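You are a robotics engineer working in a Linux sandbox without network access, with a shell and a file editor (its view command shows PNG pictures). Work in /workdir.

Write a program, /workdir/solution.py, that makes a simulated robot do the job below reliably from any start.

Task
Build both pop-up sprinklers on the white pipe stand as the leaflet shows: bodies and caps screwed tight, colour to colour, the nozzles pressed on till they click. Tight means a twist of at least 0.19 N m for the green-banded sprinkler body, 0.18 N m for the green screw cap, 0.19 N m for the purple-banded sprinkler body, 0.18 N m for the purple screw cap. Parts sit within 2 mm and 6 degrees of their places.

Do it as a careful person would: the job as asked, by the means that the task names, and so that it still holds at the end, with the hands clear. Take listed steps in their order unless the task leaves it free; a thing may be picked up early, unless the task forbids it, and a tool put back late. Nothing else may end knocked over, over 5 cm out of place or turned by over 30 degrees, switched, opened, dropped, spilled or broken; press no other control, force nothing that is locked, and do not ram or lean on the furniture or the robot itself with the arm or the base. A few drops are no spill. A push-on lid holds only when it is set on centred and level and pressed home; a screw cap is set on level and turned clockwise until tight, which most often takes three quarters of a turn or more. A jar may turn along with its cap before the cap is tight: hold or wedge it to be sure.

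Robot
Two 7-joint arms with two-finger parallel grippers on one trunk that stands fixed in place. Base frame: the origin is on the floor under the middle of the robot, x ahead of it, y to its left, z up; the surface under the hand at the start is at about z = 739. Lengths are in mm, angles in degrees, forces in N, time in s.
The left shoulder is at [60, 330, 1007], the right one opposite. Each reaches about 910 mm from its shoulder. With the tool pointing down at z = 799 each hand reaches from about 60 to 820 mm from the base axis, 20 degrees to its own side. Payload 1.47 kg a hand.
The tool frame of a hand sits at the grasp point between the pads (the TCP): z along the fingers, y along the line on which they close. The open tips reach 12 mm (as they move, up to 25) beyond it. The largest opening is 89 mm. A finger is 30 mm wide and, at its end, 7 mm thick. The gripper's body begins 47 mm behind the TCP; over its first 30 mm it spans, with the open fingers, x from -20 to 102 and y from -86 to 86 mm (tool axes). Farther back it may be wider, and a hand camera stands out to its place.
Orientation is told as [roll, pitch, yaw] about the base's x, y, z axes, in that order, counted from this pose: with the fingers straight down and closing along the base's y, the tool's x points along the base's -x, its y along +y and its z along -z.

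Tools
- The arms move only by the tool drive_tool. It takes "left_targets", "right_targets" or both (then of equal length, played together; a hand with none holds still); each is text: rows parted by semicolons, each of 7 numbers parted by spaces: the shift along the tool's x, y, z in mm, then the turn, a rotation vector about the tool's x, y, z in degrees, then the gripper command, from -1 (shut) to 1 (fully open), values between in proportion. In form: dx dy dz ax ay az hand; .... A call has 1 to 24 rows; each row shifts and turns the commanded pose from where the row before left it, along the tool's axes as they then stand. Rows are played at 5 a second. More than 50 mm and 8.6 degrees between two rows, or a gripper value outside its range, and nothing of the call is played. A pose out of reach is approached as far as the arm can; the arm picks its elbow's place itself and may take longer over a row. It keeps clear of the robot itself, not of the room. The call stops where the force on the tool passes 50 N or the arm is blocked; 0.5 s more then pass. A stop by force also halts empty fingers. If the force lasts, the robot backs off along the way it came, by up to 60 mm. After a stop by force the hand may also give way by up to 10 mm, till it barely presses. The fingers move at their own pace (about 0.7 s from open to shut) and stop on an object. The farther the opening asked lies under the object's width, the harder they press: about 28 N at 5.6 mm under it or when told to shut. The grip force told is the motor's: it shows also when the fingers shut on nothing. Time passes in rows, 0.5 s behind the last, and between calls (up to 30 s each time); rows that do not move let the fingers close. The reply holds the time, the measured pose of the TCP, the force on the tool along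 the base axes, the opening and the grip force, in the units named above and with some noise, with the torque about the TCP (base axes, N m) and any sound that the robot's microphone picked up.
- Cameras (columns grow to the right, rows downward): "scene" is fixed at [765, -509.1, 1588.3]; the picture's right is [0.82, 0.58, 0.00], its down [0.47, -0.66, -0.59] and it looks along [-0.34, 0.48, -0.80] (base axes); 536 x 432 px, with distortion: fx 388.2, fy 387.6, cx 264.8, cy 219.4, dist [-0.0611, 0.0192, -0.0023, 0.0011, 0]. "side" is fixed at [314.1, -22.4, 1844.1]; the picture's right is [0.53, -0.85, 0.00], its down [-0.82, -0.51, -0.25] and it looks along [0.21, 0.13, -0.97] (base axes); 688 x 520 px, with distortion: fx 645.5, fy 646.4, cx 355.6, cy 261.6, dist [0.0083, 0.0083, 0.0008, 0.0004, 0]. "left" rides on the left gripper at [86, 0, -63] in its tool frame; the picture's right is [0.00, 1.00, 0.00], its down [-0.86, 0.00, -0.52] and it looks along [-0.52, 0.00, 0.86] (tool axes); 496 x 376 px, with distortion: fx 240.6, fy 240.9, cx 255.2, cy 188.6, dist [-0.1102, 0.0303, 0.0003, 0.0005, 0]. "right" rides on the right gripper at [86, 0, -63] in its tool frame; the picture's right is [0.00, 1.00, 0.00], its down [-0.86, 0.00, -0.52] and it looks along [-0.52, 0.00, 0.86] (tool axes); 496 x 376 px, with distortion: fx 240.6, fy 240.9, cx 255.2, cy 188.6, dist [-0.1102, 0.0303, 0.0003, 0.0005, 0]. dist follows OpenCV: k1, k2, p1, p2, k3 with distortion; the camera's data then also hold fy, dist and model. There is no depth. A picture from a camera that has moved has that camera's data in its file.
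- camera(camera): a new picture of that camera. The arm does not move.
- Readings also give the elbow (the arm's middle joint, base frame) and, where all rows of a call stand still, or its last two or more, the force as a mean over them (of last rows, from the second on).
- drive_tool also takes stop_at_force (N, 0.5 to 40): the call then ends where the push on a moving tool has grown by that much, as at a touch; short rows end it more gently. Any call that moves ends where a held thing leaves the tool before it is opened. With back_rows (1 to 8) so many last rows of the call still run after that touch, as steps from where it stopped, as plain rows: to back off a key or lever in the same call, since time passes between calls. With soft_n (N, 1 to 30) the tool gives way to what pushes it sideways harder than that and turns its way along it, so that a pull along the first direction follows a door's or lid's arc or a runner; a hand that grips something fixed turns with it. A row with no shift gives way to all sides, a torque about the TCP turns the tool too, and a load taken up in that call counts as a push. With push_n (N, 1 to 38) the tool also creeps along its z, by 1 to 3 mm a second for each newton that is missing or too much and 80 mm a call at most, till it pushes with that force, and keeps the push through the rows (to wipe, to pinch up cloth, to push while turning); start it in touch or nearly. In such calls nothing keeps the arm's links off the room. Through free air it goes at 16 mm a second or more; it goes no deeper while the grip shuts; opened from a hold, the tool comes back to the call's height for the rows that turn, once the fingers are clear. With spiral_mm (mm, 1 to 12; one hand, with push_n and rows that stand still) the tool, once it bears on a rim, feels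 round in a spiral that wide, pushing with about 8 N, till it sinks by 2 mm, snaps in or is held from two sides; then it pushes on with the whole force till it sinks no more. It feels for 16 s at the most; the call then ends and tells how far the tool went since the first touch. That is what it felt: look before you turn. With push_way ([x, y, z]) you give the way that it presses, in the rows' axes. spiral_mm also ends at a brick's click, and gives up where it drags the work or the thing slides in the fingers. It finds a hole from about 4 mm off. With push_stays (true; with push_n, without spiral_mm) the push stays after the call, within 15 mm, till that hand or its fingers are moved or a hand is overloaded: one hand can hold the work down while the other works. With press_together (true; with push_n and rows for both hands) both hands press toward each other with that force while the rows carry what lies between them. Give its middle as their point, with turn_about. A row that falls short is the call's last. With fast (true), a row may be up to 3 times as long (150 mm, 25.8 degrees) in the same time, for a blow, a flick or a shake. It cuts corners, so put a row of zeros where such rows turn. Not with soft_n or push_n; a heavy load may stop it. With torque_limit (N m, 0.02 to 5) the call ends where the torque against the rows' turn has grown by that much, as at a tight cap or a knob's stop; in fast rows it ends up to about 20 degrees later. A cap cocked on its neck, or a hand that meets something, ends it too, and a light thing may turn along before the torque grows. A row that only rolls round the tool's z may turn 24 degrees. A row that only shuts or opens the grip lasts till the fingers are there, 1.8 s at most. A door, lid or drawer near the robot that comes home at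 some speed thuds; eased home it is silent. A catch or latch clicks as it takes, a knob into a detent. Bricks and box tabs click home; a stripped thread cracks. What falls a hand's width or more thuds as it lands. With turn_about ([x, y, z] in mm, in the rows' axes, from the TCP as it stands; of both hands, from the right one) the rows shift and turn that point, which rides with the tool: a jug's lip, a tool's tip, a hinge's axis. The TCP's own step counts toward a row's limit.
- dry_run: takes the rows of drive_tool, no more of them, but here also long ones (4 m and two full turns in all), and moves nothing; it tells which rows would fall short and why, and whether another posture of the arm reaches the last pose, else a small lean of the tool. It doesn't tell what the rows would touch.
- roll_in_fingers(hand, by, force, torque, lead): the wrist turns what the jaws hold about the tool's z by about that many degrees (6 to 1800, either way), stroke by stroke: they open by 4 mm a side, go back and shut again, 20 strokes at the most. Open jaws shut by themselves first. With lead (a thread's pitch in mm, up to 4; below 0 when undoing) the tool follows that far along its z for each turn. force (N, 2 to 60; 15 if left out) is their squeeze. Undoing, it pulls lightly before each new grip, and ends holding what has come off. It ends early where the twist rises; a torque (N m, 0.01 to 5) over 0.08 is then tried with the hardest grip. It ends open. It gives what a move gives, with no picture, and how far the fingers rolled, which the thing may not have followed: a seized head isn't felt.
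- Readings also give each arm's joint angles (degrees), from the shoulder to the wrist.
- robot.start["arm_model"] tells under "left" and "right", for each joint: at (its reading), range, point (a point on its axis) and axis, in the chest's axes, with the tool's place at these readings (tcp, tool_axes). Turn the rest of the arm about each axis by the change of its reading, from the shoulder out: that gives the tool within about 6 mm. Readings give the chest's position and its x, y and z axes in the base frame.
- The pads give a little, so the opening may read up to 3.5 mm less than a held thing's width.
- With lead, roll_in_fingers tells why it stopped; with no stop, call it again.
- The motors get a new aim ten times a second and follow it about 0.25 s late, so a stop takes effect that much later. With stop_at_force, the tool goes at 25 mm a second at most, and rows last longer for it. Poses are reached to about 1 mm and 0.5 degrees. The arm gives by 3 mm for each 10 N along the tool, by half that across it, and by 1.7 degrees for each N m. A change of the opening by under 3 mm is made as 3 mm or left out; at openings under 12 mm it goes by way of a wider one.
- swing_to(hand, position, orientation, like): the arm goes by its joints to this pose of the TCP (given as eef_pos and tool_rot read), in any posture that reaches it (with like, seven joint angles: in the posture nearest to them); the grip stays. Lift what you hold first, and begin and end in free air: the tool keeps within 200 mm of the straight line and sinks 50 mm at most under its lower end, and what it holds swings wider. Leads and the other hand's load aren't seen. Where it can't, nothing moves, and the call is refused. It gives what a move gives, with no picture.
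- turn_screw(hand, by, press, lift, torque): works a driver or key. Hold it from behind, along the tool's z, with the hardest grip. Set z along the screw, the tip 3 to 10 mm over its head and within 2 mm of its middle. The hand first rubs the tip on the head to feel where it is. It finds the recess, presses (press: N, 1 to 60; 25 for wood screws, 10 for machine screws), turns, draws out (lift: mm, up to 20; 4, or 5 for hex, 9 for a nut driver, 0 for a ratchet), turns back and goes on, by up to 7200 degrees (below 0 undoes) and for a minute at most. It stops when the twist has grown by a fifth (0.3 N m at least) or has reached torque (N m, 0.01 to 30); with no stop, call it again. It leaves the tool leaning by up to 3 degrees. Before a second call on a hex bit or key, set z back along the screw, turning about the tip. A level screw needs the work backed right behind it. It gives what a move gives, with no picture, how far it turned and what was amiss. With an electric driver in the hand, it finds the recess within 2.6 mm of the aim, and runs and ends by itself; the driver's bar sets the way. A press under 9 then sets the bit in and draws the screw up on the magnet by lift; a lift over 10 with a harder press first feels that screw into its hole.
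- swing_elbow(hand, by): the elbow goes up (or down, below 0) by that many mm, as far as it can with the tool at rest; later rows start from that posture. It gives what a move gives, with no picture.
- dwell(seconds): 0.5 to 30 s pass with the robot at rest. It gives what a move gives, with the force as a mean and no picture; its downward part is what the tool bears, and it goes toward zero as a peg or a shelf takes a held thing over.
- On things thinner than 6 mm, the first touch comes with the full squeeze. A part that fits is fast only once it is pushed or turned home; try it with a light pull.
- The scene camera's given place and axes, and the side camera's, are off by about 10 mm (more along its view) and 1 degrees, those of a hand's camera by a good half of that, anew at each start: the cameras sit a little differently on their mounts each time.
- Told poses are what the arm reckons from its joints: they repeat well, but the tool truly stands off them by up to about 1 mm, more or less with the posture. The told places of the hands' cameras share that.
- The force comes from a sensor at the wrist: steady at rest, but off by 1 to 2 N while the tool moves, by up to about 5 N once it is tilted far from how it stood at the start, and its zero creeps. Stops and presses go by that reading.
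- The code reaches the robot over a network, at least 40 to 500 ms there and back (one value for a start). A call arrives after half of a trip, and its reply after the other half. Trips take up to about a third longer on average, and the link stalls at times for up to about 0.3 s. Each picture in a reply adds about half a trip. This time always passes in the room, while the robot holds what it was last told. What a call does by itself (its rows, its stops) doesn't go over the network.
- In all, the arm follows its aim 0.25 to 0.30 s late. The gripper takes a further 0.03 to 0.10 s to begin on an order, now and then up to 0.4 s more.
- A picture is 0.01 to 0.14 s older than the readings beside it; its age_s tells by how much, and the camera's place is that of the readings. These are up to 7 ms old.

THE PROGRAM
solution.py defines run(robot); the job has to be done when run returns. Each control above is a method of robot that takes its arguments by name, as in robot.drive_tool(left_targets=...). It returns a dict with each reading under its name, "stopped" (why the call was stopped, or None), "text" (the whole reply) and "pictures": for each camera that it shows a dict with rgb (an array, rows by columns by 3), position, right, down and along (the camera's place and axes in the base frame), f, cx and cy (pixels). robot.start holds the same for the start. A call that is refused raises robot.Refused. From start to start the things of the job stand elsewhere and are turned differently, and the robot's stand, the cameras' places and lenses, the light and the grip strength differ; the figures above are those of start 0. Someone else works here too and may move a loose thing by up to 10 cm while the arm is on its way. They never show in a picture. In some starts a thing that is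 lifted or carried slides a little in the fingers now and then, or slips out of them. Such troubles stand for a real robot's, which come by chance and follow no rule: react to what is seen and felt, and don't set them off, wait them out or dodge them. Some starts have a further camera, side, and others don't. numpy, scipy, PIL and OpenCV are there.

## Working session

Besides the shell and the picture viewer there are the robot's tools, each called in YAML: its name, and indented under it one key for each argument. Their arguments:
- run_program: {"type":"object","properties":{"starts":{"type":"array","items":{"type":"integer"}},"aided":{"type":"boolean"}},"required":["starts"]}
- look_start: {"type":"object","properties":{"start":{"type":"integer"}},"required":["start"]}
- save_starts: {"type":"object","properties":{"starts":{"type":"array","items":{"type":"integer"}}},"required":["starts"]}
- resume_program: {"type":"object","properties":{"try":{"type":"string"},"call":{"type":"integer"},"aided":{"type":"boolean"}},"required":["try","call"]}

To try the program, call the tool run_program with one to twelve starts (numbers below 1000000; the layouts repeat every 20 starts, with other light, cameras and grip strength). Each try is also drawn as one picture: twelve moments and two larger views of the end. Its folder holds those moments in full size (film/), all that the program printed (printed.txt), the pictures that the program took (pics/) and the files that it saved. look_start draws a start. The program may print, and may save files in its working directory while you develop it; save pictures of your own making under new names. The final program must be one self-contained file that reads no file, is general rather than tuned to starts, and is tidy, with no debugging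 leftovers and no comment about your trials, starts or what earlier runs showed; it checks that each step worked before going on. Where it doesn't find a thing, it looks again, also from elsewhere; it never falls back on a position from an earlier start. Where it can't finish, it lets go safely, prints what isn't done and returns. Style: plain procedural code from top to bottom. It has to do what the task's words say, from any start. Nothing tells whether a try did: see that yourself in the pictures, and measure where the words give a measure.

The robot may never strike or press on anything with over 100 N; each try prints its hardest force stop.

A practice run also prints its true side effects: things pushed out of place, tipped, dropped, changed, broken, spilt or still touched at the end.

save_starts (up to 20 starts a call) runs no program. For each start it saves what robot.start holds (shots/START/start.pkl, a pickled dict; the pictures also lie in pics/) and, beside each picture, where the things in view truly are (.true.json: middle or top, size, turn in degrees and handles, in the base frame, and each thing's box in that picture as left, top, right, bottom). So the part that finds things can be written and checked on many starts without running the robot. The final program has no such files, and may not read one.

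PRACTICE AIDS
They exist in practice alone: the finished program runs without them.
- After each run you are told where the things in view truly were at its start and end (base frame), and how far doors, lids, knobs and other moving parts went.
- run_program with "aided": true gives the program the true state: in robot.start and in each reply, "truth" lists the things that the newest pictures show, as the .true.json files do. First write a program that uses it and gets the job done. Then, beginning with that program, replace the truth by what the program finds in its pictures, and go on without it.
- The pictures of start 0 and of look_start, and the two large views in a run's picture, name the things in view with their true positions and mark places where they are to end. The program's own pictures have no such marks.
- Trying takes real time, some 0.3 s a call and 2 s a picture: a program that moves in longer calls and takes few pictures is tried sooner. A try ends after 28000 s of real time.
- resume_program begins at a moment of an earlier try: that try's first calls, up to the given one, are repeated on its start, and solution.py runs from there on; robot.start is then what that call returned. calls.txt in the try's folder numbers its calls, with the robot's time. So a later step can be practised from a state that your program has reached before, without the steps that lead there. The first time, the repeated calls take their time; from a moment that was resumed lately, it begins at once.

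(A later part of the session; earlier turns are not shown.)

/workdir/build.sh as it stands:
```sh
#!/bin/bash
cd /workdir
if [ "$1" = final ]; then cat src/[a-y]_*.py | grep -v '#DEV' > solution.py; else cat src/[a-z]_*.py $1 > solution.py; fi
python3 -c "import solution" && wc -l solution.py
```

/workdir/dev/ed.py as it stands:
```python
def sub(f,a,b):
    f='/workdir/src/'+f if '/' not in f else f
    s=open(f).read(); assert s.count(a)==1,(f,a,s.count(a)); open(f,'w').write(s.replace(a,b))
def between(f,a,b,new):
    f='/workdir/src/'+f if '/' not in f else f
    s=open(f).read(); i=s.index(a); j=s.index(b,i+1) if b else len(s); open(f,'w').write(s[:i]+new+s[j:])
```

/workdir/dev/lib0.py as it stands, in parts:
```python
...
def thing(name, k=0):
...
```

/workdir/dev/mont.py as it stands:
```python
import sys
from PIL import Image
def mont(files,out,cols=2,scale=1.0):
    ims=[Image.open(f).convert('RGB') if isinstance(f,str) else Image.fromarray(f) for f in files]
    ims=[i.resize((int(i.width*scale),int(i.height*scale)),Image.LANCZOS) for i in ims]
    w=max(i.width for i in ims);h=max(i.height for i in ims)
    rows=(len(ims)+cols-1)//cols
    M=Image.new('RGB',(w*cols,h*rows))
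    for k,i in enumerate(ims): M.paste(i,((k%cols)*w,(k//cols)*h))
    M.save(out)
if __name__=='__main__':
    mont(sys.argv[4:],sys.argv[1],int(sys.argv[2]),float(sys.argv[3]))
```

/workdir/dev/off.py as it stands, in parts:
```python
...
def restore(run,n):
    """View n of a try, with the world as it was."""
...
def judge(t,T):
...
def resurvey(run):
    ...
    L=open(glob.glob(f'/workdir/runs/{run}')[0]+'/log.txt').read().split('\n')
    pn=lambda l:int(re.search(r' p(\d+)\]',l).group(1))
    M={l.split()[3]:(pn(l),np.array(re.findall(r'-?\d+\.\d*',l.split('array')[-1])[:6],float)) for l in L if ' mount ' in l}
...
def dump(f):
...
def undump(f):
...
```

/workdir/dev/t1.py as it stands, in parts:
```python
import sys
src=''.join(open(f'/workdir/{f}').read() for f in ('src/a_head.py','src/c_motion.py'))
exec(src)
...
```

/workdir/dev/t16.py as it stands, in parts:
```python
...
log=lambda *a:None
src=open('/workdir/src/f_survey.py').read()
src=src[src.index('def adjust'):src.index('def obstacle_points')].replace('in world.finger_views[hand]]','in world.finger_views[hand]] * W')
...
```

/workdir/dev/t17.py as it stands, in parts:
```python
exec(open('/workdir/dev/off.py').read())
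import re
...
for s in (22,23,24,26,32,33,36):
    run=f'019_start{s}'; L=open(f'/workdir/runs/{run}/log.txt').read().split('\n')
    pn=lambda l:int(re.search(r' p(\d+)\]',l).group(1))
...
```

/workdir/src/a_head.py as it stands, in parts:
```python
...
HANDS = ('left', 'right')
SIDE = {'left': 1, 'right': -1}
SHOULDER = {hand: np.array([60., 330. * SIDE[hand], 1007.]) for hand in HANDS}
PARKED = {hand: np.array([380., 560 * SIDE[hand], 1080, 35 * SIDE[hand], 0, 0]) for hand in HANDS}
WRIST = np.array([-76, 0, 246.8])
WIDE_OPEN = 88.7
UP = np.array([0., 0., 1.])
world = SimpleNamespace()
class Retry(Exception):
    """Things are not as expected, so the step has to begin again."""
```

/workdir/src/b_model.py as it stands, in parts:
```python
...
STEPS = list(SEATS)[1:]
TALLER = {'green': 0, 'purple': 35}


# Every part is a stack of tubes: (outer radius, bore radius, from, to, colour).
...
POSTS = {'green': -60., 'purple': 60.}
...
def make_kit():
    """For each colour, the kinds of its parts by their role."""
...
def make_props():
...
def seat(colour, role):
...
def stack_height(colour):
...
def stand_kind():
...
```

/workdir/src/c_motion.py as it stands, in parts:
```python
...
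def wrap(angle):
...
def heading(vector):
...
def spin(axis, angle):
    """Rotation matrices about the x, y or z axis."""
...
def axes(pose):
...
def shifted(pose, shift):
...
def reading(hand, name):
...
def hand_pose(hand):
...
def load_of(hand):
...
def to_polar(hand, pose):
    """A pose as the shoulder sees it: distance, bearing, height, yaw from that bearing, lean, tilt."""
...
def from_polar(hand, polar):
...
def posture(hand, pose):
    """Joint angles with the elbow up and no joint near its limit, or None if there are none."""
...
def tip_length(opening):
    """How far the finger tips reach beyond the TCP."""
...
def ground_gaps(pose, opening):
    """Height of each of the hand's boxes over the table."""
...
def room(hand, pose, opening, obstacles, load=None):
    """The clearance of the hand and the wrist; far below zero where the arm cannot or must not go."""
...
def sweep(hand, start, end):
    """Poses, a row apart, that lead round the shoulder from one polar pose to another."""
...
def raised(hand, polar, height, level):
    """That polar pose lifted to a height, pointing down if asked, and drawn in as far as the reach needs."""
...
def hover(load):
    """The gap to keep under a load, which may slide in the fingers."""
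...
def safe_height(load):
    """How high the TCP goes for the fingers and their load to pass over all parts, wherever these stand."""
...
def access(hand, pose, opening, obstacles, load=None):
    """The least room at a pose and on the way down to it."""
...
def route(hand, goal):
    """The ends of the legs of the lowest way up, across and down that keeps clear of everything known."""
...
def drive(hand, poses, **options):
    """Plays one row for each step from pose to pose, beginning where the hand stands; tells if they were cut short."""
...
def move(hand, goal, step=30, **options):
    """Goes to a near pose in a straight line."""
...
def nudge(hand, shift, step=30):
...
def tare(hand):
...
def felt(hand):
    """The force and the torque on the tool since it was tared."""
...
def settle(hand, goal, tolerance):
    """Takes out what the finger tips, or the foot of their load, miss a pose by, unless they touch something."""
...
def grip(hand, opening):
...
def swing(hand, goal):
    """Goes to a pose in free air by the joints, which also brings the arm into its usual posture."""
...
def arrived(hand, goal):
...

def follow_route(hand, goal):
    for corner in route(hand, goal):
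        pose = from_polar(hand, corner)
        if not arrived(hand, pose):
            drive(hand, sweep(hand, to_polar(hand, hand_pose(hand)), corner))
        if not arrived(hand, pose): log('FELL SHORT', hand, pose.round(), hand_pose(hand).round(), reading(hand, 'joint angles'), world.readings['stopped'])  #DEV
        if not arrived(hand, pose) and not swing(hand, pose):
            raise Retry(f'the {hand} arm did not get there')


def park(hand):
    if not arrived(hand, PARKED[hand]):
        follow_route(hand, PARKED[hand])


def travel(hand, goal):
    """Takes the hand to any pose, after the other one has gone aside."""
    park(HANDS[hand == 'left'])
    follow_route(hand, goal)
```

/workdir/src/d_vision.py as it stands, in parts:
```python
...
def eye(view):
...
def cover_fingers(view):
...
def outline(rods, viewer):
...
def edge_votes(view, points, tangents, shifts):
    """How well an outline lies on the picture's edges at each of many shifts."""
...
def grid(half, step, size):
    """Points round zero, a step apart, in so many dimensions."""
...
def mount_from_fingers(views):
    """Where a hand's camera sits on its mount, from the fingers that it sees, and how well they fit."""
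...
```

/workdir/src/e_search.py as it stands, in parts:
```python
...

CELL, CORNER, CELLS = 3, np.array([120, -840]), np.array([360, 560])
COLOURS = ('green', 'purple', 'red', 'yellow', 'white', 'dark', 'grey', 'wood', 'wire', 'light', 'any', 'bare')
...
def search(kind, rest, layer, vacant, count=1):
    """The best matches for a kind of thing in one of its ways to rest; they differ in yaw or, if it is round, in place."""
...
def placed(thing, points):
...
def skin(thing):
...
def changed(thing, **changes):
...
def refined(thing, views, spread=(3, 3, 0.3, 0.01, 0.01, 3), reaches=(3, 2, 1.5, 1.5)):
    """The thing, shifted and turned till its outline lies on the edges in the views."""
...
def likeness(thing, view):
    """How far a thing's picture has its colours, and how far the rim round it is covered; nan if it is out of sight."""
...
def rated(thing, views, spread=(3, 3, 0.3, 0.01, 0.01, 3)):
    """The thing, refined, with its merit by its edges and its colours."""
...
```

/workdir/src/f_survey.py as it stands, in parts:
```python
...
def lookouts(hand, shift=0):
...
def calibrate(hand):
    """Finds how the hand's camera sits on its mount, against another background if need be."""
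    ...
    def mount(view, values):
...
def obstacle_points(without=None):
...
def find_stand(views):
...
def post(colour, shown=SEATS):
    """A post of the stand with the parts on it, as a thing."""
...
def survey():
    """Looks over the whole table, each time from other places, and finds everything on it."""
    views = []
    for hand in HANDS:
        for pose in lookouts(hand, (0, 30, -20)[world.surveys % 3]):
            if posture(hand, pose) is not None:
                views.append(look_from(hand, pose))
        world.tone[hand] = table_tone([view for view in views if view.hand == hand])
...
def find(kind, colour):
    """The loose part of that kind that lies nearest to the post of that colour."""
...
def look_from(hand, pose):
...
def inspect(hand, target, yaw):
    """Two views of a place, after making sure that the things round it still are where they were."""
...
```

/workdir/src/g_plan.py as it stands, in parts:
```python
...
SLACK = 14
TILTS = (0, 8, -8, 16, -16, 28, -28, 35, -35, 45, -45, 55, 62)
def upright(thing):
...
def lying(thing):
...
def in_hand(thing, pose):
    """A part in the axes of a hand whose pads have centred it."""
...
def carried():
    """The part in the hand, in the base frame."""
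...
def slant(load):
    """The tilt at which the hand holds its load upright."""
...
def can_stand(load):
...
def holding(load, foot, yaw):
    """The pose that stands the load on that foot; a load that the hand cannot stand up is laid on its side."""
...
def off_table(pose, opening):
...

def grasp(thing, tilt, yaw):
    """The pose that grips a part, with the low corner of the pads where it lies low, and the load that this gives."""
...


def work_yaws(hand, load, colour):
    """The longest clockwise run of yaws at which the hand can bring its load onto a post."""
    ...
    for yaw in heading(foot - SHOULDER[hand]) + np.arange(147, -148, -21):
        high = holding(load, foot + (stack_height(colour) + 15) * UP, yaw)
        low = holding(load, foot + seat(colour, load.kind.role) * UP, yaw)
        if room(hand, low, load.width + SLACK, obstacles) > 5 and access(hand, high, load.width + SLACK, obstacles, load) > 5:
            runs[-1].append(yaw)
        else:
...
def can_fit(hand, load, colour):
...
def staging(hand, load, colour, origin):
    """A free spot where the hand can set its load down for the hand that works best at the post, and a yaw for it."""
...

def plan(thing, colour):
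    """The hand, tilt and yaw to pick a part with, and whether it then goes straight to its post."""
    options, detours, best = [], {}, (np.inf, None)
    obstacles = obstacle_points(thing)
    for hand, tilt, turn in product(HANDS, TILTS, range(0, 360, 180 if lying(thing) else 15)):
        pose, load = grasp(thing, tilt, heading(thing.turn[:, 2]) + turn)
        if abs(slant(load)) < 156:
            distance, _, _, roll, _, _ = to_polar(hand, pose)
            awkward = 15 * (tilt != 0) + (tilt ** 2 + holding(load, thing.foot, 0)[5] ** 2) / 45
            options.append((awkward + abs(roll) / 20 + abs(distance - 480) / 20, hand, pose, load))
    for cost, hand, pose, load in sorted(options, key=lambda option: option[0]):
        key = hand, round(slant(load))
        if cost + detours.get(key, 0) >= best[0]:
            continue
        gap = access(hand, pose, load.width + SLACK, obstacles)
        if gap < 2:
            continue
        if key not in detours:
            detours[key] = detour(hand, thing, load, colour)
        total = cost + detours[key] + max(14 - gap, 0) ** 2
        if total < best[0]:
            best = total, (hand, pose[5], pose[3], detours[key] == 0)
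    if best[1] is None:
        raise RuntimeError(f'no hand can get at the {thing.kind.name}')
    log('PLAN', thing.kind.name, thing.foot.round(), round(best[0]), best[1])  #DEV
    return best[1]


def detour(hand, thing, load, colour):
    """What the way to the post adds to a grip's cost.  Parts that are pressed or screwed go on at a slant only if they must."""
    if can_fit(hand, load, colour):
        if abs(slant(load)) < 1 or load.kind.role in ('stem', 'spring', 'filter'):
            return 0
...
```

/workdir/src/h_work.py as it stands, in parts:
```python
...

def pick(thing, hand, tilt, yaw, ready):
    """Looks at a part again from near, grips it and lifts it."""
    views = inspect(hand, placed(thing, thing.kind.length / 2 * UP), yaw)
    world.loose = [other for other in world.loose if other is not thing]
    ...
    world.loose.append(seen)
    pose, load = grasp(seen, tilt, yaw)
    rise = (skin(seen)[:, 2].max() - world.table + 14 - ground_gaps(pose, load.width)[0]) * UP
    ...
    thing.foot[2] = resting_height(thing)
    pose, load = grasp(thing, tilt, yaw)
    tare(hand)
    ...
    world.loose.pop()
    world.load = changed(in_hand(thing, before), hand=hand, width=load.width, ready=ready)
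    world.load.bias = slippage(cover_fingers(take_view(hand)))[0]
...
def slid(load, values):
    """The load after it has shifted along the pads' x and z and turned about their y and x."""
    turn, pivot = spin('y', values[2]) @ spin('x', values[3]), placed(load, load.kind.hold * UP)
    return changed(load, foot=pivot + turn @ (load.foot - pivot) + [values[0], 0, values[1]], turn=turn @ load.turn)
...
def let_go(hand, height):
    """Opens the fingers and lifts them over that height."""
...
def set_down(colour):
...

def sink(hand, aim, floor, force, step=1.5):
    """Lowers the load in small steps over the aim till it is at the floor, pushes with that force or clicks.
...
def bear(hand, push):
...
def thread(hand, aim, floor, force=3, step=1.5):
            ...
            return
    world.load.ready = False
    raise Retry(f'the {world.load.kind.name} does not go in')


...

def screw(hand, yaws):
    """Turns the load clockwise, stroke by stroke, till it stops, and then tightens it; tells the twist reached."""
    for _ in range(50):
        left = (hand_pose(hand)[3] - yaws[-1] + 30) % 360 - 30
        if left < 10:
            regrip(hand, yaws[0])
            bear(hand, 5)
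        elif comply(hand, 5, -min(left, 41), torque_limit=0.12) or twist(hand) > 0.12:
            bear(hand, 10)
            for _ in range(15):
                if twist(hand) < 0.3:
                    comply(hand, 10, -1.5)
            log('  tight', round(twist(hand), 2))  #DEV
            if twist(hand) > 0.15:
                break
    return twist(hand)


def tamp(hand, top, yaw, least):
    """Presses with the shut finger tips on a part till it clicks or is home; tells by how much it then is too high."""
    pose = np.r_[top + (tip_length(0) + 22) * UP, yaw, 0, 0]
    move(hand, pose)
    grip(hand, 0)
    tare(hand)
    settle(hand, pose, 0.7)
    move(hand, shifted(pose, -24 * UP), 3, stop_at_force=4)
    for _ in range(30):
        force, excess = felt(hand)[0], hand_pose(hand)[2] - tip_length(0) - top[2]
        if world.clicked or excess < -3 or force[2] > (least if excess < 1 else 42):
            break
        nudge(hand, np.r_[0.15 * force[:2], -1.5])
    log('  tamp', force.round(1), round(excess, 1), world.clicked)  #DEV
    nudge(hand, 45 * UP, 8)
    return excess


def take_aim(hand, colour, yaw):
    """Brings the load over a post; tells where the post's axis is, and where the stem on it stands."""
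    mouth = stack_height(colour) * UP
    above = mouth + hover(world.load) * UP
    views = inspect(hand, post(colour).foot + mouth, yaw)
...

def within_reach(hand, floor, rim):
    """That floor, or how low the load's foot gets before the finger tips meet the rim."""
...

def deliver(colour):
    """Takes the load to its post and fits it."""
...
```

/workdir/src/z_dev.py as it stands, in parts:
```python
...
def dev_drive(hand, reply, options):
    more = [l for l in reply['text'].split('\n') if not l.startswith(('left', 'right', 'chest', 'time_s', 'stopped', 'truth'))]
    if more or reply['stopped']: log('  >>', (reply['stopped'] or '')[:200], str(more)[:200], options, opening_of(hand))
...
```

```bash
cd /workdir && cat > /tmp/e.py <<'E'
exec(open('/workdir/dev/ed.py').read())
f='g_plan.py'
between(f,'def grasp(','def work_yaws','''def grasp(thing, tilt, yaw, share=1):
    """The pose that grips a part at that share of its usual height, and the load that this gives.

    A part that lies low is taken with the low corner of the pads.
    """
    kind = thing.kind
    if lying(thing):
        yaw += wrap(2 * (heading(thing.turn[:, 2]) - yaw)) / 2
    by_foot = not (upright(thing) or lying(thing)) or (kind.role == 'seal' and tilt != 0)
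    hold = 8 if by_foot else share * kind.hold
    width = 2 * max(radius for radius, _, low, high, _ in kind.tubes if low - 5.5 < hold < high + 5.5)
    point, pose = placed(thing, hold * UP), np.array([0., 0, 0, yaw, 0, tilt])
    for aside in -np.sign(tilt) * np.arange(11):
        pose[:3] = point - axes(pose) @ [aside, 0, tip_length(width) - 5.5]
        if ground_gaps(pose, width)[0] > 1.5:
            break
    pose = off_table(pose, width)
    return pose, changed(in_hand(thing, pose), width=width, hold=hold)


def over_post(load, colour, yaw, aside):
    """The pose that holds the load over a post, so far aside that the camera sees past it."""
    foot = post(colour).foot + (stack_height(colour) + hover(load)) * UP
    return holding(load, foot - aside * spin('z', yaw)[:, 0], yaw)


''')
between(f,"        high = holding(load, foot + (stack_height","            runs[-1].append(yaw)",'''        low, opening = holding(load, foot + seat(colour, load.kind.role) * UP, yaw), load.width + SLACK
        if room(hand, low, opening, obstacles) > 5 and all(
                access(hand, over_post(load, colour, yaw, aside), opening, obstacles, load) > 5 for aside in (0, 25)):
''')
between(f,'def plan(','def detour','''def plan(thing, colour):
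    """The hand and the grip to pick a part with, and whether it then goes straight to its post."""
    options, detours, best = [], {}, (np.inf, None)
    obstacles = obstacle_points(thing)
    turns, shares = ((0, 180), (1, 0.7, 0.45, 0.2)) if lying(thing) else (range(0, 360, 15), [1])
    for hand, tilt, turn, share in product(HANDS, TILTS, turns, shares):
        pose, load = grasp(thing, tilt, heading(thing.turn[:, 2]) + turn, share)
        if abs(slant(load)) < 156:
            distance, _, _, roll, _, _ = to_polar(hand, pose)
            awkward = 15 * (tilt != 0) + (tilt ** 2 + holding(load, thing.foot, 0)[5] ** 2) / 45 + 100 * (1 - share)
            options.append((awkward + abs(roll) / 20 + abs(distance - 480) / 20, hand, pose, share, load))
    for cost, hand, pose, share, load in sorted(options, key=lambda option: option[0]):
        key = hand, round(slant(load)), share
        if cost + detours.get(key, 0) >= best[0]:
            continue
        gap = access(hand, pose, load.width + SLACK, obstacles)
        if gap < 1:
            continue
        if key not in detours:
            direct = share == 1 and goes_direct(hand, thing, load, colour)
            detours[key] = 0 if direct else detour(hand, thing, load, colour)
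        total = cost + detours[key] + max(14 - gap, 0) ** 2
        if total < best[0]:
            best = total, (hand, (pose[5], pose[3], share), detours[key] == 0)
    if best[1] is None:
        world.doubt = True
        raise Retry(f'no hand can get at the {thing.kind.name}')
    log('PLAN', thing.kind.name, thing.foot.round(), round(best[0]), best[1])  #DEV
    return best[1]


''')
between(f,'def detour',None,'''def goes_direct(hand, thing, load, colour):
    """Whether a grip also serves at the post.  Parts that are pressed or screwed go on at a slant only if they must."""
    if not can_fit(hand, load, colour):
        return False
    if abs(slant(load)) < 1 or load.kind.role in ('stem', 'spring', 'filter'):
        return True
    return upright(thing) and not any(can_fit(other, grasp(thing, 0, 0)[1], colour) for other in HANDS)


def detour(hand, thing, load, colour):
    """What setting a part down on the way adds to a grip's cost."""
    if not staging(hand, load, colour, thing.foot):
        return np.inf
    return 100 if can_stand(load) else 350
''')
f='h_work.py'
sub(f,'def pick(thing, hand, tilt, yaw, ready):','def pick(thing, hand, how, ready):')
sub(f,'thing.kind.length / 2 * UP), yaw)','thing.kind.length / 2 * UP), how[1])')
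sub(f,'grasp(seen, tilt, yaw)','grasp(seen, *how)')
sub(f,'grasp(thing, tilt, yaw)','grasp(thing, *how)')
sub(f,'width=load.width, ready=ready)','width=load.width, hold=load.hold, ready=ready)')
sub(f,'placed(load, load.kind.hold * UP)','placed(load, load.hold * UP)')
sub('z_dev.py',"'stopped', 'truth'))]","'stopped', 'truth', 'stops so'))]")
E
python3 /tmp/e.py; cat > dev/t18.py <<'E'
exec(open('/workdir/dev/off.py').read())
for s in map(int,sys.argv[1:]):
    sv,fg,st,T=load(s)
    vars(world).update(kit=make_kit(), props=make_props(), table=740., tone={},finger_views={},
                       opening=dict.fromkeys(HANDS, WIDE_OPEN), mount=dict.fromkeys(HANDS, np.zeros(6)),
                       fitted={colour: ['post'] for colour in POSTS}, stand=None, leaflet=None, loose=[],
                       clutter=np.zeros(CELLS, bool), load=None, clicked=False, doubt=True, surveys=0)
    for i,h in enumerate(HANDS):
        world.finger_views[h]=[changed(sv[6*i],free=sv[6*i].free.copy()),fg[i]]; world.mount[h]=mount_from_fingers(world.finger_views[h])[0]
    it=iter(sv); look_from=lambda h,p:cover_fingers(next(it)); dev_found=lambda *a:None
    survey(); dump(f'/workdir/worlds/{s}.pkl'); print(s,[(t.kind.name,round(judge(t,T),1)) for t in world.loose if judge(t,T)>2.5])
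E
cat > dev/t19.py <<'E'
exec(open('/workdir/dev/off.py').read())
log=lambda *a:None
for s in sys.argv[1:]:
    undump(f'/workdir/worlds/{s}.pkl'); out=[]; t0=time.time()
    for role,colour in product(STEPS,POSTS):
        line=[]
        for k in range(6):
            th=find(world.kit[colour][role],colour)
            try: hand,how,ready=plan(th,colour)
            except Retry: line.append('FAIL'); world.loose=[o for o in world.loose if o is not th]; break
            pose,ld=grasp(th,*how); gap=access(hand,pose,ld.width+SLACK,obstacle_points(th))
            world.loose=[o for o in world.loose if o is not th]
            line.append(f"{hand[0]}{how[0]:.0f}"+(f"s{how[2]}" if how[2]<1 else '')+(f"g{gap:.0f}" if gap<8 else '')+(f"y{len(work_yaws(hand,ld,colour))}" if ready and len(work_yaws(hand,ld,colour))<8 else ''))
            if ready: break
            spot,yaw=staging(hand,ld,colour,th.foot); p=holding(ld,spot,yaw); rest=ld.kind.rests[not can_stand(ld)]
            world.loose.append(changed(th,foot=spot,rest=rest,turn=spin('z',heading(axes(p)@ld.turn[:,2]))@spin('y',rest[1])))
        if line[0][1:]!='0' or len(line)>1: out.append(colour[0]+'.'+role+':'+'>'.join(line))
        world.fitted[colour].append(role); world.stand.kind=stand_kind()
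    print(s,round(time.time()-t0),*out,flush=True)
E
(OMP_NUM_THREADS=1 python3 dev/t18.py 45 46 47 > /tmp/o1 2>&1 & OMP_NUM_THREADS=1 python3 dev/t18.py 48 49 55 >/tmp/o2 2>&1; wait); grep -hv -E 'adjust|table' /tmp/o1 /tmp/o2 | cut -c1-200
(OMP_NUM_THREADS=1 python3 dev/t19.py 21 22 23 24 25 26 32 33 > /tmp/o1 2>&1 & OMP_NUM_THREADS=1 python3 dev/t19.py 36 37 45 46 47 48 49 55 >/tmp/o2 2>&1; wait); cat /tmp/o1 /tmp/o2
```

```text
45 []
46 [('holder', np.float64(751.2))]
47 [('holder', np.float64(708.9))]
48 []
49 []
55 []
21 41 g.body:l55>l0 p.body:l-35s0.45>l0 p.stem:l8 p.nozzle:r8>l0
22 70 g.body:l45>l0 p.body:r35>l0 p.stem:l8 g.seal:r0>l0 g.filter:l28 p.nozzle:r0>l0
23 43 g.body:l45>l0 p.body:r-28s0.7>r0 g.stem:l35 p.stem:r8 g.cap:l16>l0
24 72 g.body:l8>l35>l0 p.body:l45>r0
25 28 g.body:l45>r0 p.body:r45>r0 g.stem:l16y7 p.stem:r8y5 g.spring:l8y7 p.spring:r8y7 g.filter:r0g7 p.filter:l35y4
26 56 g.body:l-28s0.7>l0 p.body:r-35>l0 g.stem:l-8 g.seal:r0>l0 g.filter:r8y5 g.nozzle:l-16>l0
32 35 g.body:l-35>l0 p.body:r35s0.7>l45>r0 p.stem:r8y5 p.spring:r8y7 p.nozzle:r28>r0
33 42 g.body:l45>l0 p.body:r-28s0.7>r0
36 35 g.body:l-35>l0 p.body:l-28>l0 g.filter:r-8
37 37 g.body:l-28s0.2g4>r0 p.body:r35>r0 g.stem:l16y3 g.spring:r8 p.filter:l8y7 g.nozzle:l0>r0
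45 40 g.body:l45>r0 p.body:r45>r0 g.stem:l16y7 p.stem:r8y5 g.spring:l8y7 p.spring:r8y7 g.filter:r0g7 p.filter:l0>r45y3
46 58 g.body:l-28s0.7>l0 p.body:r-35>l0 g.stem:l-8 p.spring:r8 g.seal:r0>l0 g.filter:r8y5 g.nozzle:l-16>l0
47 53 g.body:l-35>l0 p.body:r-35>l0 p.spring:r-8
48 47 g.body:l-35>l0 p.body:r45>l0 g.seal:l-16>l0 p.filter:r-8
49 46 g.body:l35>l0 p.body:r45>r0 g.spring:l-8 p.cap:r16>l0
55 35 g.body:l0>l45>l0 p.body:r-28s0.45>r0 g.stem:l8 p.stem:r8y5 g.filter:l-28g7
```

```bash
cd /workdir && cat > /tmp/a.py <<'E'
exec(open('/workdir/dev/off.py').read())
for d in (394,420,440,450,460): print(d,from_polar('left',np.array([d,38,1080,0,0,0.])),posture('left',from_polar('left',np.array([d,38,1080,0,0,0.]))))
for s in (22,23,24,26,32,33,36):
    Q=np.array([[pickle.load(open(f,'rb'))['last'][h+'_joint angles'] for h in HANDS] for f in sorted(glob.glob(f'/workdir/runs/019_start{s}/v*.pkl'))])
    print(s,(abs(Q[:,:,2])>60).sum(0),(abs(Q[:,:,2])>80).sum(0),len(Q),Q[0,:,:3].round().tolist())
E
OMP_NUM_THREADS=1 python3 /tmp/a.py; grep -m3 'FELL' runs/019_start23/log.txt | cut -c1-300; grep  'FELL' runs/019_start24/log.txt | cut -c1-300; grep -c swing runs/019_start23/calls.txt; grep swing runs/019_start23/calls.txt | head -5 | cut -c1-250
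```

```text
394 [ 370.48  572.57 1080.     38.      0.      0.  ] [-38.   -16.4    0.   115.25  -0.    81.15  -0.  ]
420 [ 390.96  588.58 1080.     38.      0.      0.  ] [-38.   -11.4    0.   110.53  -0.    80.87  -0.  ]
440 [ 406.72  600.89 1080.     38.      0.      0.  ] [-38.    -7.55   0.   106.64  -0.    80.91  -0.  ]
450 [ 414.6   607.05 1080.     38.      0.      0.  ] [-38.    -5.61   0.   104.6   -0.    81.02  -0.  ]
460 [ 422.48  613.2  1080.     38.      0.      0.  ] [-38.    -3.67   0.   102.49  -0.    81.17  -0.  ]
22 [ 42 143] [ 22 132] 187 [[-21.0, 1.0, 8.0], [-34.0, -16.0, -2.0]]
23 [31 58] [29 40] 196 [[-21.0, 1.0, 8.0], [-34.0, -17.0, -1.0]]
24 [57 54] [43 51] 243 [[-21.0, 1.0, 8.0], [-34.0, -16.0, -2.0]]
26 [47  5] [40  2] 249 [[-22.0, 1.0, 8.0], [-36.0, -16.0, -0.0]]
32 [ 0 61] [ 0 59] 170 [[-21.0, 1.0, 8.0], [-34.0, -16.0, -1.0]]
33 [ 0 89] [ 0 71] 195 [[-22.0, 1.0, 8.0], [-34.0, -17.0, -1.0]]
36 [104  16] [96  9] 173 [[-20.0, 1.0, 7.0], [-34.0, -16.0, -2.0]]
[1930 p147] FELL SHORT left [575. -95. 969. 109.   0.   0.] [559. -46. 969. -21.   0.   0.] [175.2 -62.3 -93.2  69.4 -63.1  96.7  43.9] None
[1936 p148] FELL SHORT left [575. -95. 969. 109.   0.   0.] [560. -46. 970. -20.  -0.  -0.] [175.6 -61.9 -94.   68.7 -62.1  96.6  44.7] None
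[1942 p149] FELL SHORT left [575. -95. 969. 109.   0.   0.] [560. -47. 968. -18.   0.   0.] [175.5 -62.4 -93.3  69.  -63.2  96.8  47.7] None
[1792 p105] FELL SHORT left [ 660.  110. 1070.    0.    0.    0.] [ 660.  117. 1070.    0.   -0.    0.] [175.5 -58.  -94.1  39.  -66.  111.6  38.1] None
3
1 3.8 s swing_to
2 7.5 s swing_to
1398 1988.9 s swing_to
```

```bash
cd /workdir && cat > /tmp/e.py <<'E'
exec(open('/workdir/dev/ed.py').read())
sub('a_head.py','[380., 560 * SIDE[hand], 1080, 35','[450., 605 * SIDE[hand], 1090, 35')
f='c_motion.py'
between(f,'def follow_route',None,'''def follow_route(hand, goal):
    """Goes up, across and down to a pose; tells whether the hand got there."""
    for corner in route(hand, goal):
        if not arrived(hand, from_polar(hand, corner)):
            drive(hand, sweep(hand, to_polar(hand, hand_pose(hand)), corner))
        if not arrived(hand, from_polar(hand, corner)):
            log('FELL SHORT', hand, from_polar(hand, corner).round(), hand_pose(hand).round(), reading(hand, 'joint angles'), world.readings['stopped'])  #DEV
            return False
    return True


def park(hand):
    """Takes the hand aside, where the upper arm stands upright and can unwind without moving the hand."""
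    if arrived(hand, PARKED[hand]):
        return
    follow_route(hand, PARKED[hand])
    if hand_pose(hand)[2] < safe_height(load_of(hand)) - 10 or not swing(hand, PARKED[hand]):
        raise Retry(f'the {hand} arm did not get aside')


def travel(hand, goal):
    """Takes the hand to any pose, after the other one has gone aside."""
    park(HANDS[hand == 'left'])
    if not follow_route(hand, goal):
        park(hand)
        swing(hand, from_polar(hand, raised(hand, to_polar(hand, goal), PARKED[hand][2], True)))
        if not follow_route(hand, goal):
            raise Retry(f'the {hand} arm did not get there')
''')
f='h_work.py'
between(f,'def screw(','def within_reach','''def screw(hand, yaws):
    """Turns the load clockwise, stroke by stroke, till it stops, and tightens it.  One that jams at once is undone."""
    strokes = 0
    for _ in range(60):
        left = (hand_pose(hand)[3] - yaws[-1] + 30) % 360 - 30
        if left < 10:
            strokes += 1
            regrip(hand, yaws[0])
            bear(hand, 5)
        elif comply(hand, 5, -min(left, 41), torque_limit=0.12) or twist(hand) > 0.12:
            bear(hand, 10)
            for _ in range(15):
                if twist(hand) < 1.6 * TIGHT:
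                    comply(hand, 10, -1.5)
            log('  tight', round(twist(hand), 2), strokes)  #DEV
            if twist(hand) > 1.25 * TIGHT and strokes:
                return
            if twist(hand) > 1.25 * TIGHT:
                comply(hand, 0, (yaws[0] + 10 - hand_pose(hand)[3]) % 360)
                raise wrong_grip('has jammed')
    raise RuntimeError(f'the {world.load.kind.name} does not get tight')


def press_on(hand, aim, floor):
    """Sets the load where it begins to slide onto its seat, and pushes it as hard as the grip allows."""
    sink(hand, aim, floor, 1.5)
    thread(hand, aim, max(carried().foot[2] - 1.2, floor + 5.5), 16)
    sink(hand, carried().foot, floor - 3, 22)


def tamp(hand, top, yaw, least, most):
    """Presses with the shut finger tips on a part till it clicks or is home; tells whether it is."""
    pose = np.r_[top + (tip_length(0) + 22) * UP, yaw, 0, 0]
    move(hand, pose)
    grip(hand, 0)
    tare(hand)
    settle(hand, pose, 0.7)
    move(hand, shifted(pose, -24 * UP), 3, stop_at_force=4)
    for _ in range(30):
        force, excess = felt(hand)[0], hand_pose(hand)[2] - tip_length(0) - top[2]
        if world.clicked or excess < -3 or force[2] > (least if excess < 2 else most):
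            break
        nudge(hand, np.r_[0.15 * force[:2], -1.5])
    log('  tamp', force.round(1), round(excess, 1), world.clicked)  #DEV
    nudge(hand, 45 * UP, 8)
    return world.clicked or excess < 2.5


def take_back(hand, colour, part):
    """Tries a part on a post with a light pull, and keeps it if it comes off."""
    pose, _ = grasp(part, 0, hand_pose(hand)[3])
    grip(hand, part.width + SLACK)
    move(hand, pose, 5, stop_at_force=5)
    grip(hand, 0)
    if move(hand, shifted(pose, 25 * UP), 2, stop_at_force=3):
        let_go(hand, skin(part)[:, 2].max())
        return
    world.load = in_hand(part, pose)
    note_fitted(colour, world.fitted[colour][:-1])
    raise wrong_grip('did not click')


def take_aim(hand, colour, yaw):
    """Brings the load over a post; tells where the post's axis is, and where the stem on it stands."""
    views = inspect_post(hand, colour, yaw)
    views.append(look_from(hand, over_post(world.load, colour, yaw, 25)))
    axis = top = refined(post(colour, ('post', 'body', 'cap')), views, ACROSS)
    if 'stem' in world.fitted[colour]:
        top = refined(changed(post(colour, ['stem', 'filter']), foot=axis.foot), views, ACROSS)
    log('  aim', (axis.foot - post(colour).foot).round(2), round(axis.support, 2), (top.foot - axis.foot).round(2), round(top.support, 2))  #DEV
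    mouth = top.foot + stack_height(colour) * UP
    move(hand, holding(world.load, mouth + hover(world.load) * UP, yaw))
    tare(hand)
    move(hand, holding(world.load, mouth + 6 * UP, yaw), 3, stop_at_force=4)
    return axis.foot, top.foot


''')
sub(f,'''    world.load.ready = False
    raise Retry(f'the {world.load.kind.name} does not go in')
''','''    raise wrong_grip('does not go in')
''')
sub(f,'def sink(','''def wrong_grip(trouble):
    """Marks the load to be set down and gripped anew."""
    world.load.ready = False
    return Retry(f'the {world.load.kind.name} {trouble}')


def note_fitted(colour, roles):
    world.fitted[colour] = roles
    world.stand.kind = stand_kind()


def sink(''')
between(f,'def deliver(',None,'''def insert(hand, colour, axis, top, yaws):
    """Lowers the load from over its post to its seat, in the way that its role needs."""
    role = world.load.kind.role
    mouth, floor = world.table + stack_height(colour), world.table + seat(colour, role)
    rim = world.table + seat(colour, 'body') + world.kit[colour]['body'].length
    if role == 'body':
        thread(hand, axis, mouth - 3.5)
        sink(hand, carried().foot, floor, 4)
        screw(hand, yaws)
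    elif role == 'stem':
        thread(hand, axis, mouth - 4)
        thread(hand, axis, within_reach(hand, floor + 6, rim), step=3)
        sink(hand, axis, within_reach(hand, floor - 3, rim), 2)
    elif role == 'spring':
        thread(hand, top, mouth - 10)
        thread(hand, top, within_reach(hand, floor, rim + 3), step=3)
    elif role == 'seal':
        thread(hand, top, mouth - 3.5)
        sink(hand, axis, rim + 3, 36, 2)
        thread(hand, axis, floor + 3, min(felt(hand)[0][2] + 10, 42))
        sink(hand, axis, floor - 3, min(felt(hand)[0][2] + 8, 42))
    elif role == 'cap':
        thread(hand, axis, rim + 8, step=3)
        thread(hand, axis, rim + 1)
        sink(hand, carried().foot, floor, 4)
        screw(hand, yaws)
    elif role == 'filter':
        thread(hand, top, mouth - 3.5)
        sink(hand, carried().foot, within_reach(hand, floor, mouth), 10)
    else:
        press_on(hand, top, floor)
    log('  FITTED', world.load.kind.name, (carried().foot - [*axis[:2], floor]).round(1), felt(hand)[0].round(1), world.clicked)  #DEV
    bear(hand, 0)


def deliver(colour):
    """Takes the load to its post, fits it and lets go."""
    hand, kind = world.load.hand, world.load.kind
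    if not can_fit(hand, world.load, colour):
        raise wrong_grip('has to be gripped anew')
    yaws = work_yaws(hand, world.load, colour)
    yaw = yaws[0 if kind.role in ('body', 'cap') else len(yaws) // 2]
    axis, top = take_aim(hand, colour, yaw)
    insert(hand, colour, axis, top, yaws)
    part = carried()
    note_fitted(colour, world.fitted[colour] + [kind.role])
    crown = top + stack_height(colour) * UP
    let_go(hand, max(crown[2], skin(part)[:, 2].max()))
    if kind.role == 'filter' and not tamp(hand, crown, yaw, 8, 25):
        raise RuntimeError('the filter does not go home')
    if kind.role == 'nozzle' and not (world.clicked or tamp(hand, crown, yaw, 42, 42)):
        take_back(hand, colour, part)


def confirm(colour, role):
    """Makes sure that the part fitted last shows on its post; a spring is hidden in its body."""
    foot = post(colour).foot
    hand = min(HANDS, key=lambda hand: norm(hand_pose(hand)[:3] - foot) + norm(SHOULDER[hand] - foot) / 2)
    views = inspect_post(hand, colour, hand_pose(hand)[3])
    part = refined(post(colour, ['stem' if role == 'spring' else role]), views, (3, 3, 3, 0.01, 0.01, 0.01))
    merit = part.support + np.nan_to_num([likeness(part, view)[0] for view in views]).max()
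    log('  CHECK', (part.foot - post(colour).foot).round(2), round(part.support, 2), round(merit, 2))  #DEV
    if merit < 0.6:
        note_fitted(colour, world.fitted[colour][:-1])
        world.doubt = True
        raise Retry(f'the {role} is not on the {colour} post')


def fit_part(colour, role):
    """Fetches a part and fits it, by way of a free spot on the table where it first needs another grip."""
    for _ in range(25):
        try:
            world.clicked = False
            if world.doubt:
                survey()
            if role in world.fitted[colour]:
                confirm(colour, role)
                return
            if not world.load:
                thing = find(world.kit[colour][role], colour)
                pick(thing, *plan(thing, colour))
            if world.load.ready:
                deliver(colour)
            else:
                set_down(colour)
        except Retry as reason:
            print(f'Trying again: {reason}.')
            log('RETRY', reason)  #DEV
    raise RuntimeError(f'the {role} of the {colour} sprinkler could not be fitted')


def clear_hands():
    """Leaves a part that is still held on its post or on the table, and takes both hands aside."""
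    with suppress(Retry, RuntimeError):
        if world.load and not any(norm((carried().foot - post(colour).foot)[:2]) < 20
                                  and carried().foot[2] < world.table + stack_height(colour) - 3 for colour in POSTS):
            set_down('green')
    if world.load:
        let_go(world.load.hand, skin(carried())[:, 2].max())
    for hand in HANDS:
        with suppress(Retry):
            park(hand)


def run(robot):
    vars(world).update(robot=robot, readings=dict(robot.start), kit=make_kit(), props=make_props(), table=740.,
                       opening=dict.fromkeys(HANDS, WIDE_OPEN), mount=dict.fromkeys(HANDS, np.zeros(6)),
                       finger_views={}, tone={}, fitted={colour: ['post'] for colour in POSTS}, stand=None,
                       leaflet=None, loose=[], clutter=np.zeros(CELLS, bool), load=None, clicked=False, doubt=True,
                       surveys=0)
    dev_start()  #DEV
    to_do = list(product(STEPS, POSTS))
    try:
        for hand in HANDS:
            swing(hand, PARKED[hand])
        while to_do:
            fit_part(*to_do[0][::-1])
            to_do.pop(0)
        print('Both sprinklers are built.')
    except (RuntimeError, robot.Refused) as reason:
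        print(f'Stopped: {reason}. Not done:', ', '.join(f'{role} ({colour})' for role, colour in to_do))
        log('STOPPED', reason)  #DEV
    clear_hands()
''')
f='f_survey.py'
sub(f,'''    for hand in HANDS:
        for pose in lookouts(hand, (0''','''    for hand in HANDS:
        if hand not in world.finger_views:
            calibrate(hand)
        for pose in lookouts(hand, (0''')
s=open('/workdir/src/f_survey.py').read()
open('/workdir/src/f_survey.py','w').write(s+'''

def inspect_post(hand, colour, yaw):
    """Two views of the top of a post, in which the stand is found anew, since work on it may shift it."""
    views = inspect(hand, post(colour).foot + stack_height(colour) * UP, yaw)
    guesses = [changed(world.stand, foot=world.stand.foot + np.r_[shift, 0]) for shift in grid(10, 10, 2)]
    before = world.stand  #DEV
    world.stand = max((rated(guess, views) for guess in guesses), key=lambda stand: stand.merit)
    log('  stand', (world.stand.foot - before.foot).round(1), round(world.stand.merit, 2))  #DEV
    if world.stand.merit < 0.8:
        world.doubt = True
        raise Retry('the stand is not where it was')
    return views
''')
sub('e_search.py',"CELL, CORNER, CELLS =","ACROSS = (3, 3, 0.02, 0.01, 0.01, 0.01)\nCELL, CORNER, CELLS =")
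sub('b_model.py',"TALLER = {'green': 0, 'purple': 35}\n","TALLER = {'green': 0, 'purple': 35}\nTIGHT = 0.19\n")
E
python3 /tmp/e.py; ./build.sh; cat > /tmp/a.py <<'E'
exec(open('/workdir/dev/off.py').read())
import re
rng=np.random.default_rng(1)
for s in sys.argv[1:]:
    run=f'019_start{s}'; L=open(f'/workdir/runs/{run}/log.txt').read().split('\n')
    pn=lambda l:int(re.search(r' p(\d+)\]',l).group(1))
    for l in [l for l in L if 'CHECK' in l][1::3]:
        V=[restore(run,pn(l)-k) for k in (1,0)]; t0=time.time()
        a=rated(world.stand,V); t1=time.time(); b=find_stand(V); t2=time.time(); o=[]
        for d,y in ((8,0),(14,0),(20,0),(5,8),(10,15)):
            c=rated(changed(a,foot=a.foot+d*spin('z',rng.uniform(0,360))[:,0],turn=spin('z',y)@a.turn),V); o.append(f'{norm(c.foot-a.foot)+abs(wrap(heading(c.turn[:,0])-heading(a.turn[:,0]))):.0f}/{c.merit:.2f}')
        print(s,round(a.merit,2),'find',round(norm(b.foot-a.foot),1),round(b.merit,2),round(t1-t0,1),round(t2-t1,1),*o)
E
(OMP_NUM_THREADS=1 python3 /tmp/a.py 22 24 > /tmp/o1 2>&1 & OMP_NUM_THREADS=1 python3 /tmp/a.py 26 36 >/tmp/o2 2>&1; wait); cat /tmp/o1 /tmp/o2; cat runs/019_start*/log.txt | grep '  stand \[' | awk '{print $NF}' | sort -n | head -5 | tr '\n' ' '
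```

```text
1642 solution.py
22 1.51 find 0.1 1.51 0.2 1.2 1/1.27 13/0.55 20/0.20 9/0.72 27/0.58
22 1.45 find 0.0 1.45 0.2 1.2 6/0.97 15/0.40 21/0.11 14/0.43 25/0.24
22 1.5 find 119.7 0.59 0.3 1.4 7/0.89 13/0.39 21/0.22 13/0.79 26/0.60
22 1.46 find 0.2 1.46 0.3 1.7 5/1.02 14/0.26 20/0.12 14/0.73 26/0.32
24 1.16 find 2.4 1.35 0.2 1.0 4/1.30 11/0.50 21/0.39 13/0.70 24/0.42
24 1.38 find 0.0 1.38 0.2 1.2 8/0.57 13/0.34 19/0.23 11/0.53 23/0.28
24 1.22 find 93.1 0.53 0.3 1.3 6/0.94 13/0.40 19/0.28 11/0.70 25/0.38
24 1.31 find 0.1 1.31 0.3 1.5 7/0.63 13/0.27 21/-0.03 13/0.81 22/0.19
26 0.99 find 4.3 1.52 0.2 1.1 4/1.13 12/0.20 20/0.20 10/0.63 25/0.33
26 1.35 find 515.0 0.23 0.2 1.1 3/1.03 12/0.30 19/0.15 12/0.56 23/0.25
26 1.45 find 0.0 1.45 0.3 1.4 8/0.75 13/0.38 19/0.16 12/0.78 24/0.31
26 1.42 find 83.5 0.37 0.3 1.6 7/0.78 14/0.33 20/0.07 12/0.53 24/0.35
36 1.45 find 286.8 0.12 0.2 1.0 3/1.18 15/0.33 23/0.08 15/0.69 26/0.55
36 1.44 find 100.7 0.23 0.2 1.2 4/1.16 13/0.39 20/0.07 12/0.59 27/0.44
36 1.46 find 98.4 0.3 0.3 1.3 3/1.04 13/0.42 19/0.17 12/0.60 23/0.20
36 1.39 find 0.0 1.39 0.3 1.4 5/0.91 14/0.24 20/0.13 13/0.71 26/0.18
1.04 1.14 1.18 1.19 1.2 
```

```bash
cd /workdir && cat > /tmp/e.py <<'E'
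exec(open('/workdir/dev/ed.py').read())
s=open('/workdir/src/e_search.py').read()
open('/workdir/src/e_search.py','w').write(s+'''

def found_anew(thing, views):
    """The best match for a thing that may have been pushed and turned a little."""
    shifts, guesses = grid(21, 1.5, 2) @ np.eye(2, 3), []
    for turn in spin('z', np.arange(-15, 15.1, 1.5)) @ thing.turn:
        votes = 0
        for view in views:
            points, tangents = outline(thing.kind.rods, (eye(view) - thing.foot) @ turn)[:, ::4] @ turn.T
            votes += edge_votes(view, points + thing.foot, tangents, shifts)
        guesses.append(changed(thing, turn=turn, foot=thing.foot + shifts[votes.argmax()], score=votes.max()))
    guesses.sort(key=lambda guess: -guess.score)
    return max((rated(guess, views) for guess in [thing, *guesses[:3]]), key=lambda guess: guess.merit)
''')
f='f_survey.py'
sub(f,'''    guesses = [changed(world.stand, foot=world.stand.foot + np.r_[shift, 0]) for shift in grid(10, 10, 2)]
''','')
sub(f,'max((rated(guess, views) for guess in guesses), key=lambda stand: stand.merit)','found_anew(world.stand, views)')
sub(f,'world.stand.merit < 0.8','world.stand.merit < 0.9')
E
python3 /tmp/e.py; sed -i 's/b=find_stand(V)/a=b=found_anew(world.stand,V)/; s/c=rated(/c=found_anew(/' /tmp/a.py; (OMP_NUM_THREADS=1 python3 /tmp/a.py 22 24 > /tmp/o1 2>&1 & OMP_NUM_THREADS=1 python3 /tmp/a.py 26 36 >/tmp/o2 2>&1; wait); cat /tmp/o1 /tmp/o2
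```

```text
22 1.51 find 0.0 1.51 0.2 4.0 0/1.51 0/1.51 0/1.51 0/1.51 0/1.51
22 1.45 find 0.0 1.45 0.2 4.9 0/1.45 0/1.45 0/1.45 0/1.45 0/1.46
22 1.5 find 0.0 1.5 0.3 5.5 0/1.51 0/1.50 0/1.51 0/1.50 0/1.50
22 1.46 find 0.0 1.46 0.3 5.5 0/1.46 0/1.46 0/1.46 0/1.46 0/1.47
24 1.37 find 0.0 1.37 0.2 4.4 0/1.36 0/1.36 1/1.36 0/1.36 0/1.37
24 1.38 find 0.0 1.38 0.3 5.3 0/1.38 0/1.38 0/1.38 0/1.38 0/1.38
24 1.23 find 0.0 1.23 0.3 5.6 0/1.23 0/1.23 0/1.23 0/1.23 1/1.22
24 1.31 find 0.0 1.31 0.3 6.2 0/1.31 0/1.31 0/1.32 0/1.31 0/1.31
26 1.52 find 0.0 1.52 0.2 4.0 0/1.52 0/1.52 0/1.52 0/1.52 0/1.52
26 1.35 find 0.0 1.35 0.2 4.7 0/1.35 0/1.35 0/1.35 0/1.35 0/1.35
26 1.45 find 0.0 1.45 0.3 5.4 0/1.45 0/1.45 0/1.45 0/1.46 0/1.45
26 1.42 find 0.0 1.42 0.3 5.0 0/1.42 0/1.42 0/1.42 0/1.42 0/1.42
36 1.45 find 0.0 1.45 0.2 3.9 0/1.45 0/1.45 0/1.45 0/1.45 0/1.45
36 1.44 find 0.0 1.44 0.2 5.0 0/1.44 0/1.44 0/1.44 0/1.44 0/1.45
36 1.46 find 0.0 1.46 0.3 5.7 0/1.46 0/1.46 0/1.46 0/1.46 0/1.46
36 1.39 find 0.0 1.39 0.3 6.3 0/1.39 0/1.39 0/1.39 0/1.39 0/1.39
```

```bash
cd /workdir && ./build.sh
```

```text
1654 solution.py
```

run_program:
  starts: [61,77]
  aided: true

```text
start 61: the program ran to its end; ended at 2533 s after 1696 calls; force stops 0; side effects: none; picture: runs/020_start61/film.png
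truly, at the start (base frame, mm): white pipe stand middle [498.0, 100.0, 757.0], turned 137.0 degrees; short riser stem middle [345.0, 283.0, 780.0], turned -177.0 degrees; short riser spring middle [529.0, 416.0, 760.0], turned -40.0 degrees; wiper seal middle [399.0, 605.0, 737.0], turned 24.0 degrees; nozzle filter middle [664.0, 270.0, 741.0], turned -68.0 degrees; tall riser stem middle [745.0, 74.0, 797.0], turned -89.0 degrees; tall riser spring middle [573.0, -296.0, 790.0], turned -105.0 degrees; wiper seal middle [747.0, -272.0, 737.0], turned 51.0 degrees; nozzle filter middle [462.0, -91.0, 741.0], turned 63.0 degrees; green-banded sprinkler body middle [561.0, 335.0, 749.0], turned -130.0 degrees; green screw cap middle [539.0, 518.0, 739.0], turned 12.0 degrees; yellow spray nozzle middle [714.0, 432.0, 739.0], turned -71.0 degrees; purple-banded sprinkler body middle [700.0, 300.0, 749.0], turned 95.0 degrees; purple screw cap middle [465.0, -175.0, 739.0], turned 44.0 degrees; red spray nozzle middle [739.0, -83.0, 739.0], turned -68.0 degrees; wooden parts holder middle [389.0, 448.0, 749.0], turned -84.0 degrees
truly, at the end (base frame, mm): white pipe stand middle [496.0, 101.0, 757.0], turned 134.0 degrees; short riser stem middle [549.0, 68.0, 838.0], turned 162.0 degrees; short riser spring middle [549.0, 69.0, 822.0], turned -91.0 degrees; wiper seal middle [466.0, 155.0, 894.0], turned -32.0 degrees; nozzle filter middle [467.0, 155.0, 914.0], turned -80.0 degrees; tall riser stem middle [466.0, 155.0, 855.0], turned -89.0 degrees; tall riser spring middle [465.0, 156.0, 840.0], turned -64.0 degrees; wiper seal middle [549.0, 68.0, 859.0], turned 76.0 degrees; nozzle filter middle [549.0, 69.0, 878.0], turned 68.0 degrees; green-banded sprinkler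 body middle [548.0, 68.0, 815.0], turned 124.0 degrees; green screw cap middle [548.0, 68.0, 856.0], turned 107.0 degrees; yellow spray nozzle middle [548.0, 68.0, 889.0], turned -104.0 degrees; purple-banded sprinkler body middle [465.0, 155.0, 832.0], turned -125.0 degrees; purple screw cap middle [465.0, 155.0, 891.0], turned -159.0 degrees; red spray nozzle middle [466.0, 155.0, 925.0], turned -23.0 degrees; wooden parts holder middle [389.0, 448.0, 749.0], turned -84.0 degrees
Both sprinklers are built.

start 77: the program ran to its end; ended at 2555 s after 1778 calls; force stops 0; side effects: none; picture: runs/020_start77/film.png
truly, at the start (base frame, mm): white pipe stand middle [612.0, -108.0, 766.0], turned 80.0 degrees; short riser stem middle [797.0, 149.0, 789.0], turned 112.0 degrees; short riser spring middle [465.0, 268.0, 769.0], turned -44.0 degrees; wiper seal middle [438.0, 39.0, 746.0], turned 143.0 degrees; nozzle filter middle [735.0, 76.0, 750.0], turned 158.0 degrees; tall riser stem middle [423.0, -98.0, 806.0], turned 13.0 degrees; tall riser spring middle [406.0, -409.0, 799.0], turned -142.0 degrees; wiper seal middle [660.0, -309.0, 746.0], turned 82.0 degrees; nozzle filter middle [337.0, -474.0, 750.0], turned -43.0 degrees; green-banded sprinkler body middle [471.0, 217.0, 758.0], turned -139.0 degrees; green screw cap middle [623.0, 86.0, 748.0], turned 162.0 degrees; yellow spray nozzle middle [648.0, 151.0, 748.0], turned -21.0 degrees; purple-banded sprinkler body middle [675.0, -413.0, 758.0], turned 35.0 degrees; purple screw cap middle [385.0, -228.0, 748.0], turned -127.0 degrees; red spray nozzle middle [340.0, -122.0, 748.0], turned 23.0 degrees; wooden parts holder middle [430.0, -390.0, 758.0], turned -142.0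 degrees
truly, at the end (base frame, mm): white pipe stand middle [605.0, -110.0, 766.0], turned 78.0 degrees; short riser stem middle [607.0, -172.0, 847.0], turned 70.0 degrees; short riser spring middle [606.0, -171.0, 831.0], turned -106.0 degrees; wiper seal middle [632.0, -55.0, 903.0], turned 106.0 degrees; nozzle filter middle [634.0, -55.0, 922.0], turned 140.0 degrees; tall riser stem middle [633.0, -55.0, 864.0], turned -24.0 degrees; tall riser spring middle [633.0, -54.0, 849.0], turned -128.0 degrees; wiper seal middle [607.0, -172.0, 868.0], turned 84.0 degrees; nozzle filter middle [606.0, -172.0, 887.0], turned 4.0 degrees; green-banded sprinkler body middle [608.0, -172.0, 824.0], turned 163.0 degrees; green screw cap middle [608.0, -172.0, 865.0], turned -91.0 degrees; yellow spray nozzle middle [607.0, -171.0, 898.0], turned -89.0 degrees; purple-banded sprinkler body middle [633.0, -54.0, 842.0], turned -13.0 degrees; purple screw cap middle [633.0, -54.0, 900.0], turned 17.0 degrees; red spray nozzle middle [633.0, -55.0, 934.0], turned 9.0 degrees; wooden parts holder middle [430.0, -390.0, 758.0], turned -142.0 degrees
Trying again: the purple body is not under the hand.
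Trying again: the purple body is not where it was.
Both sprinklers are built.
```

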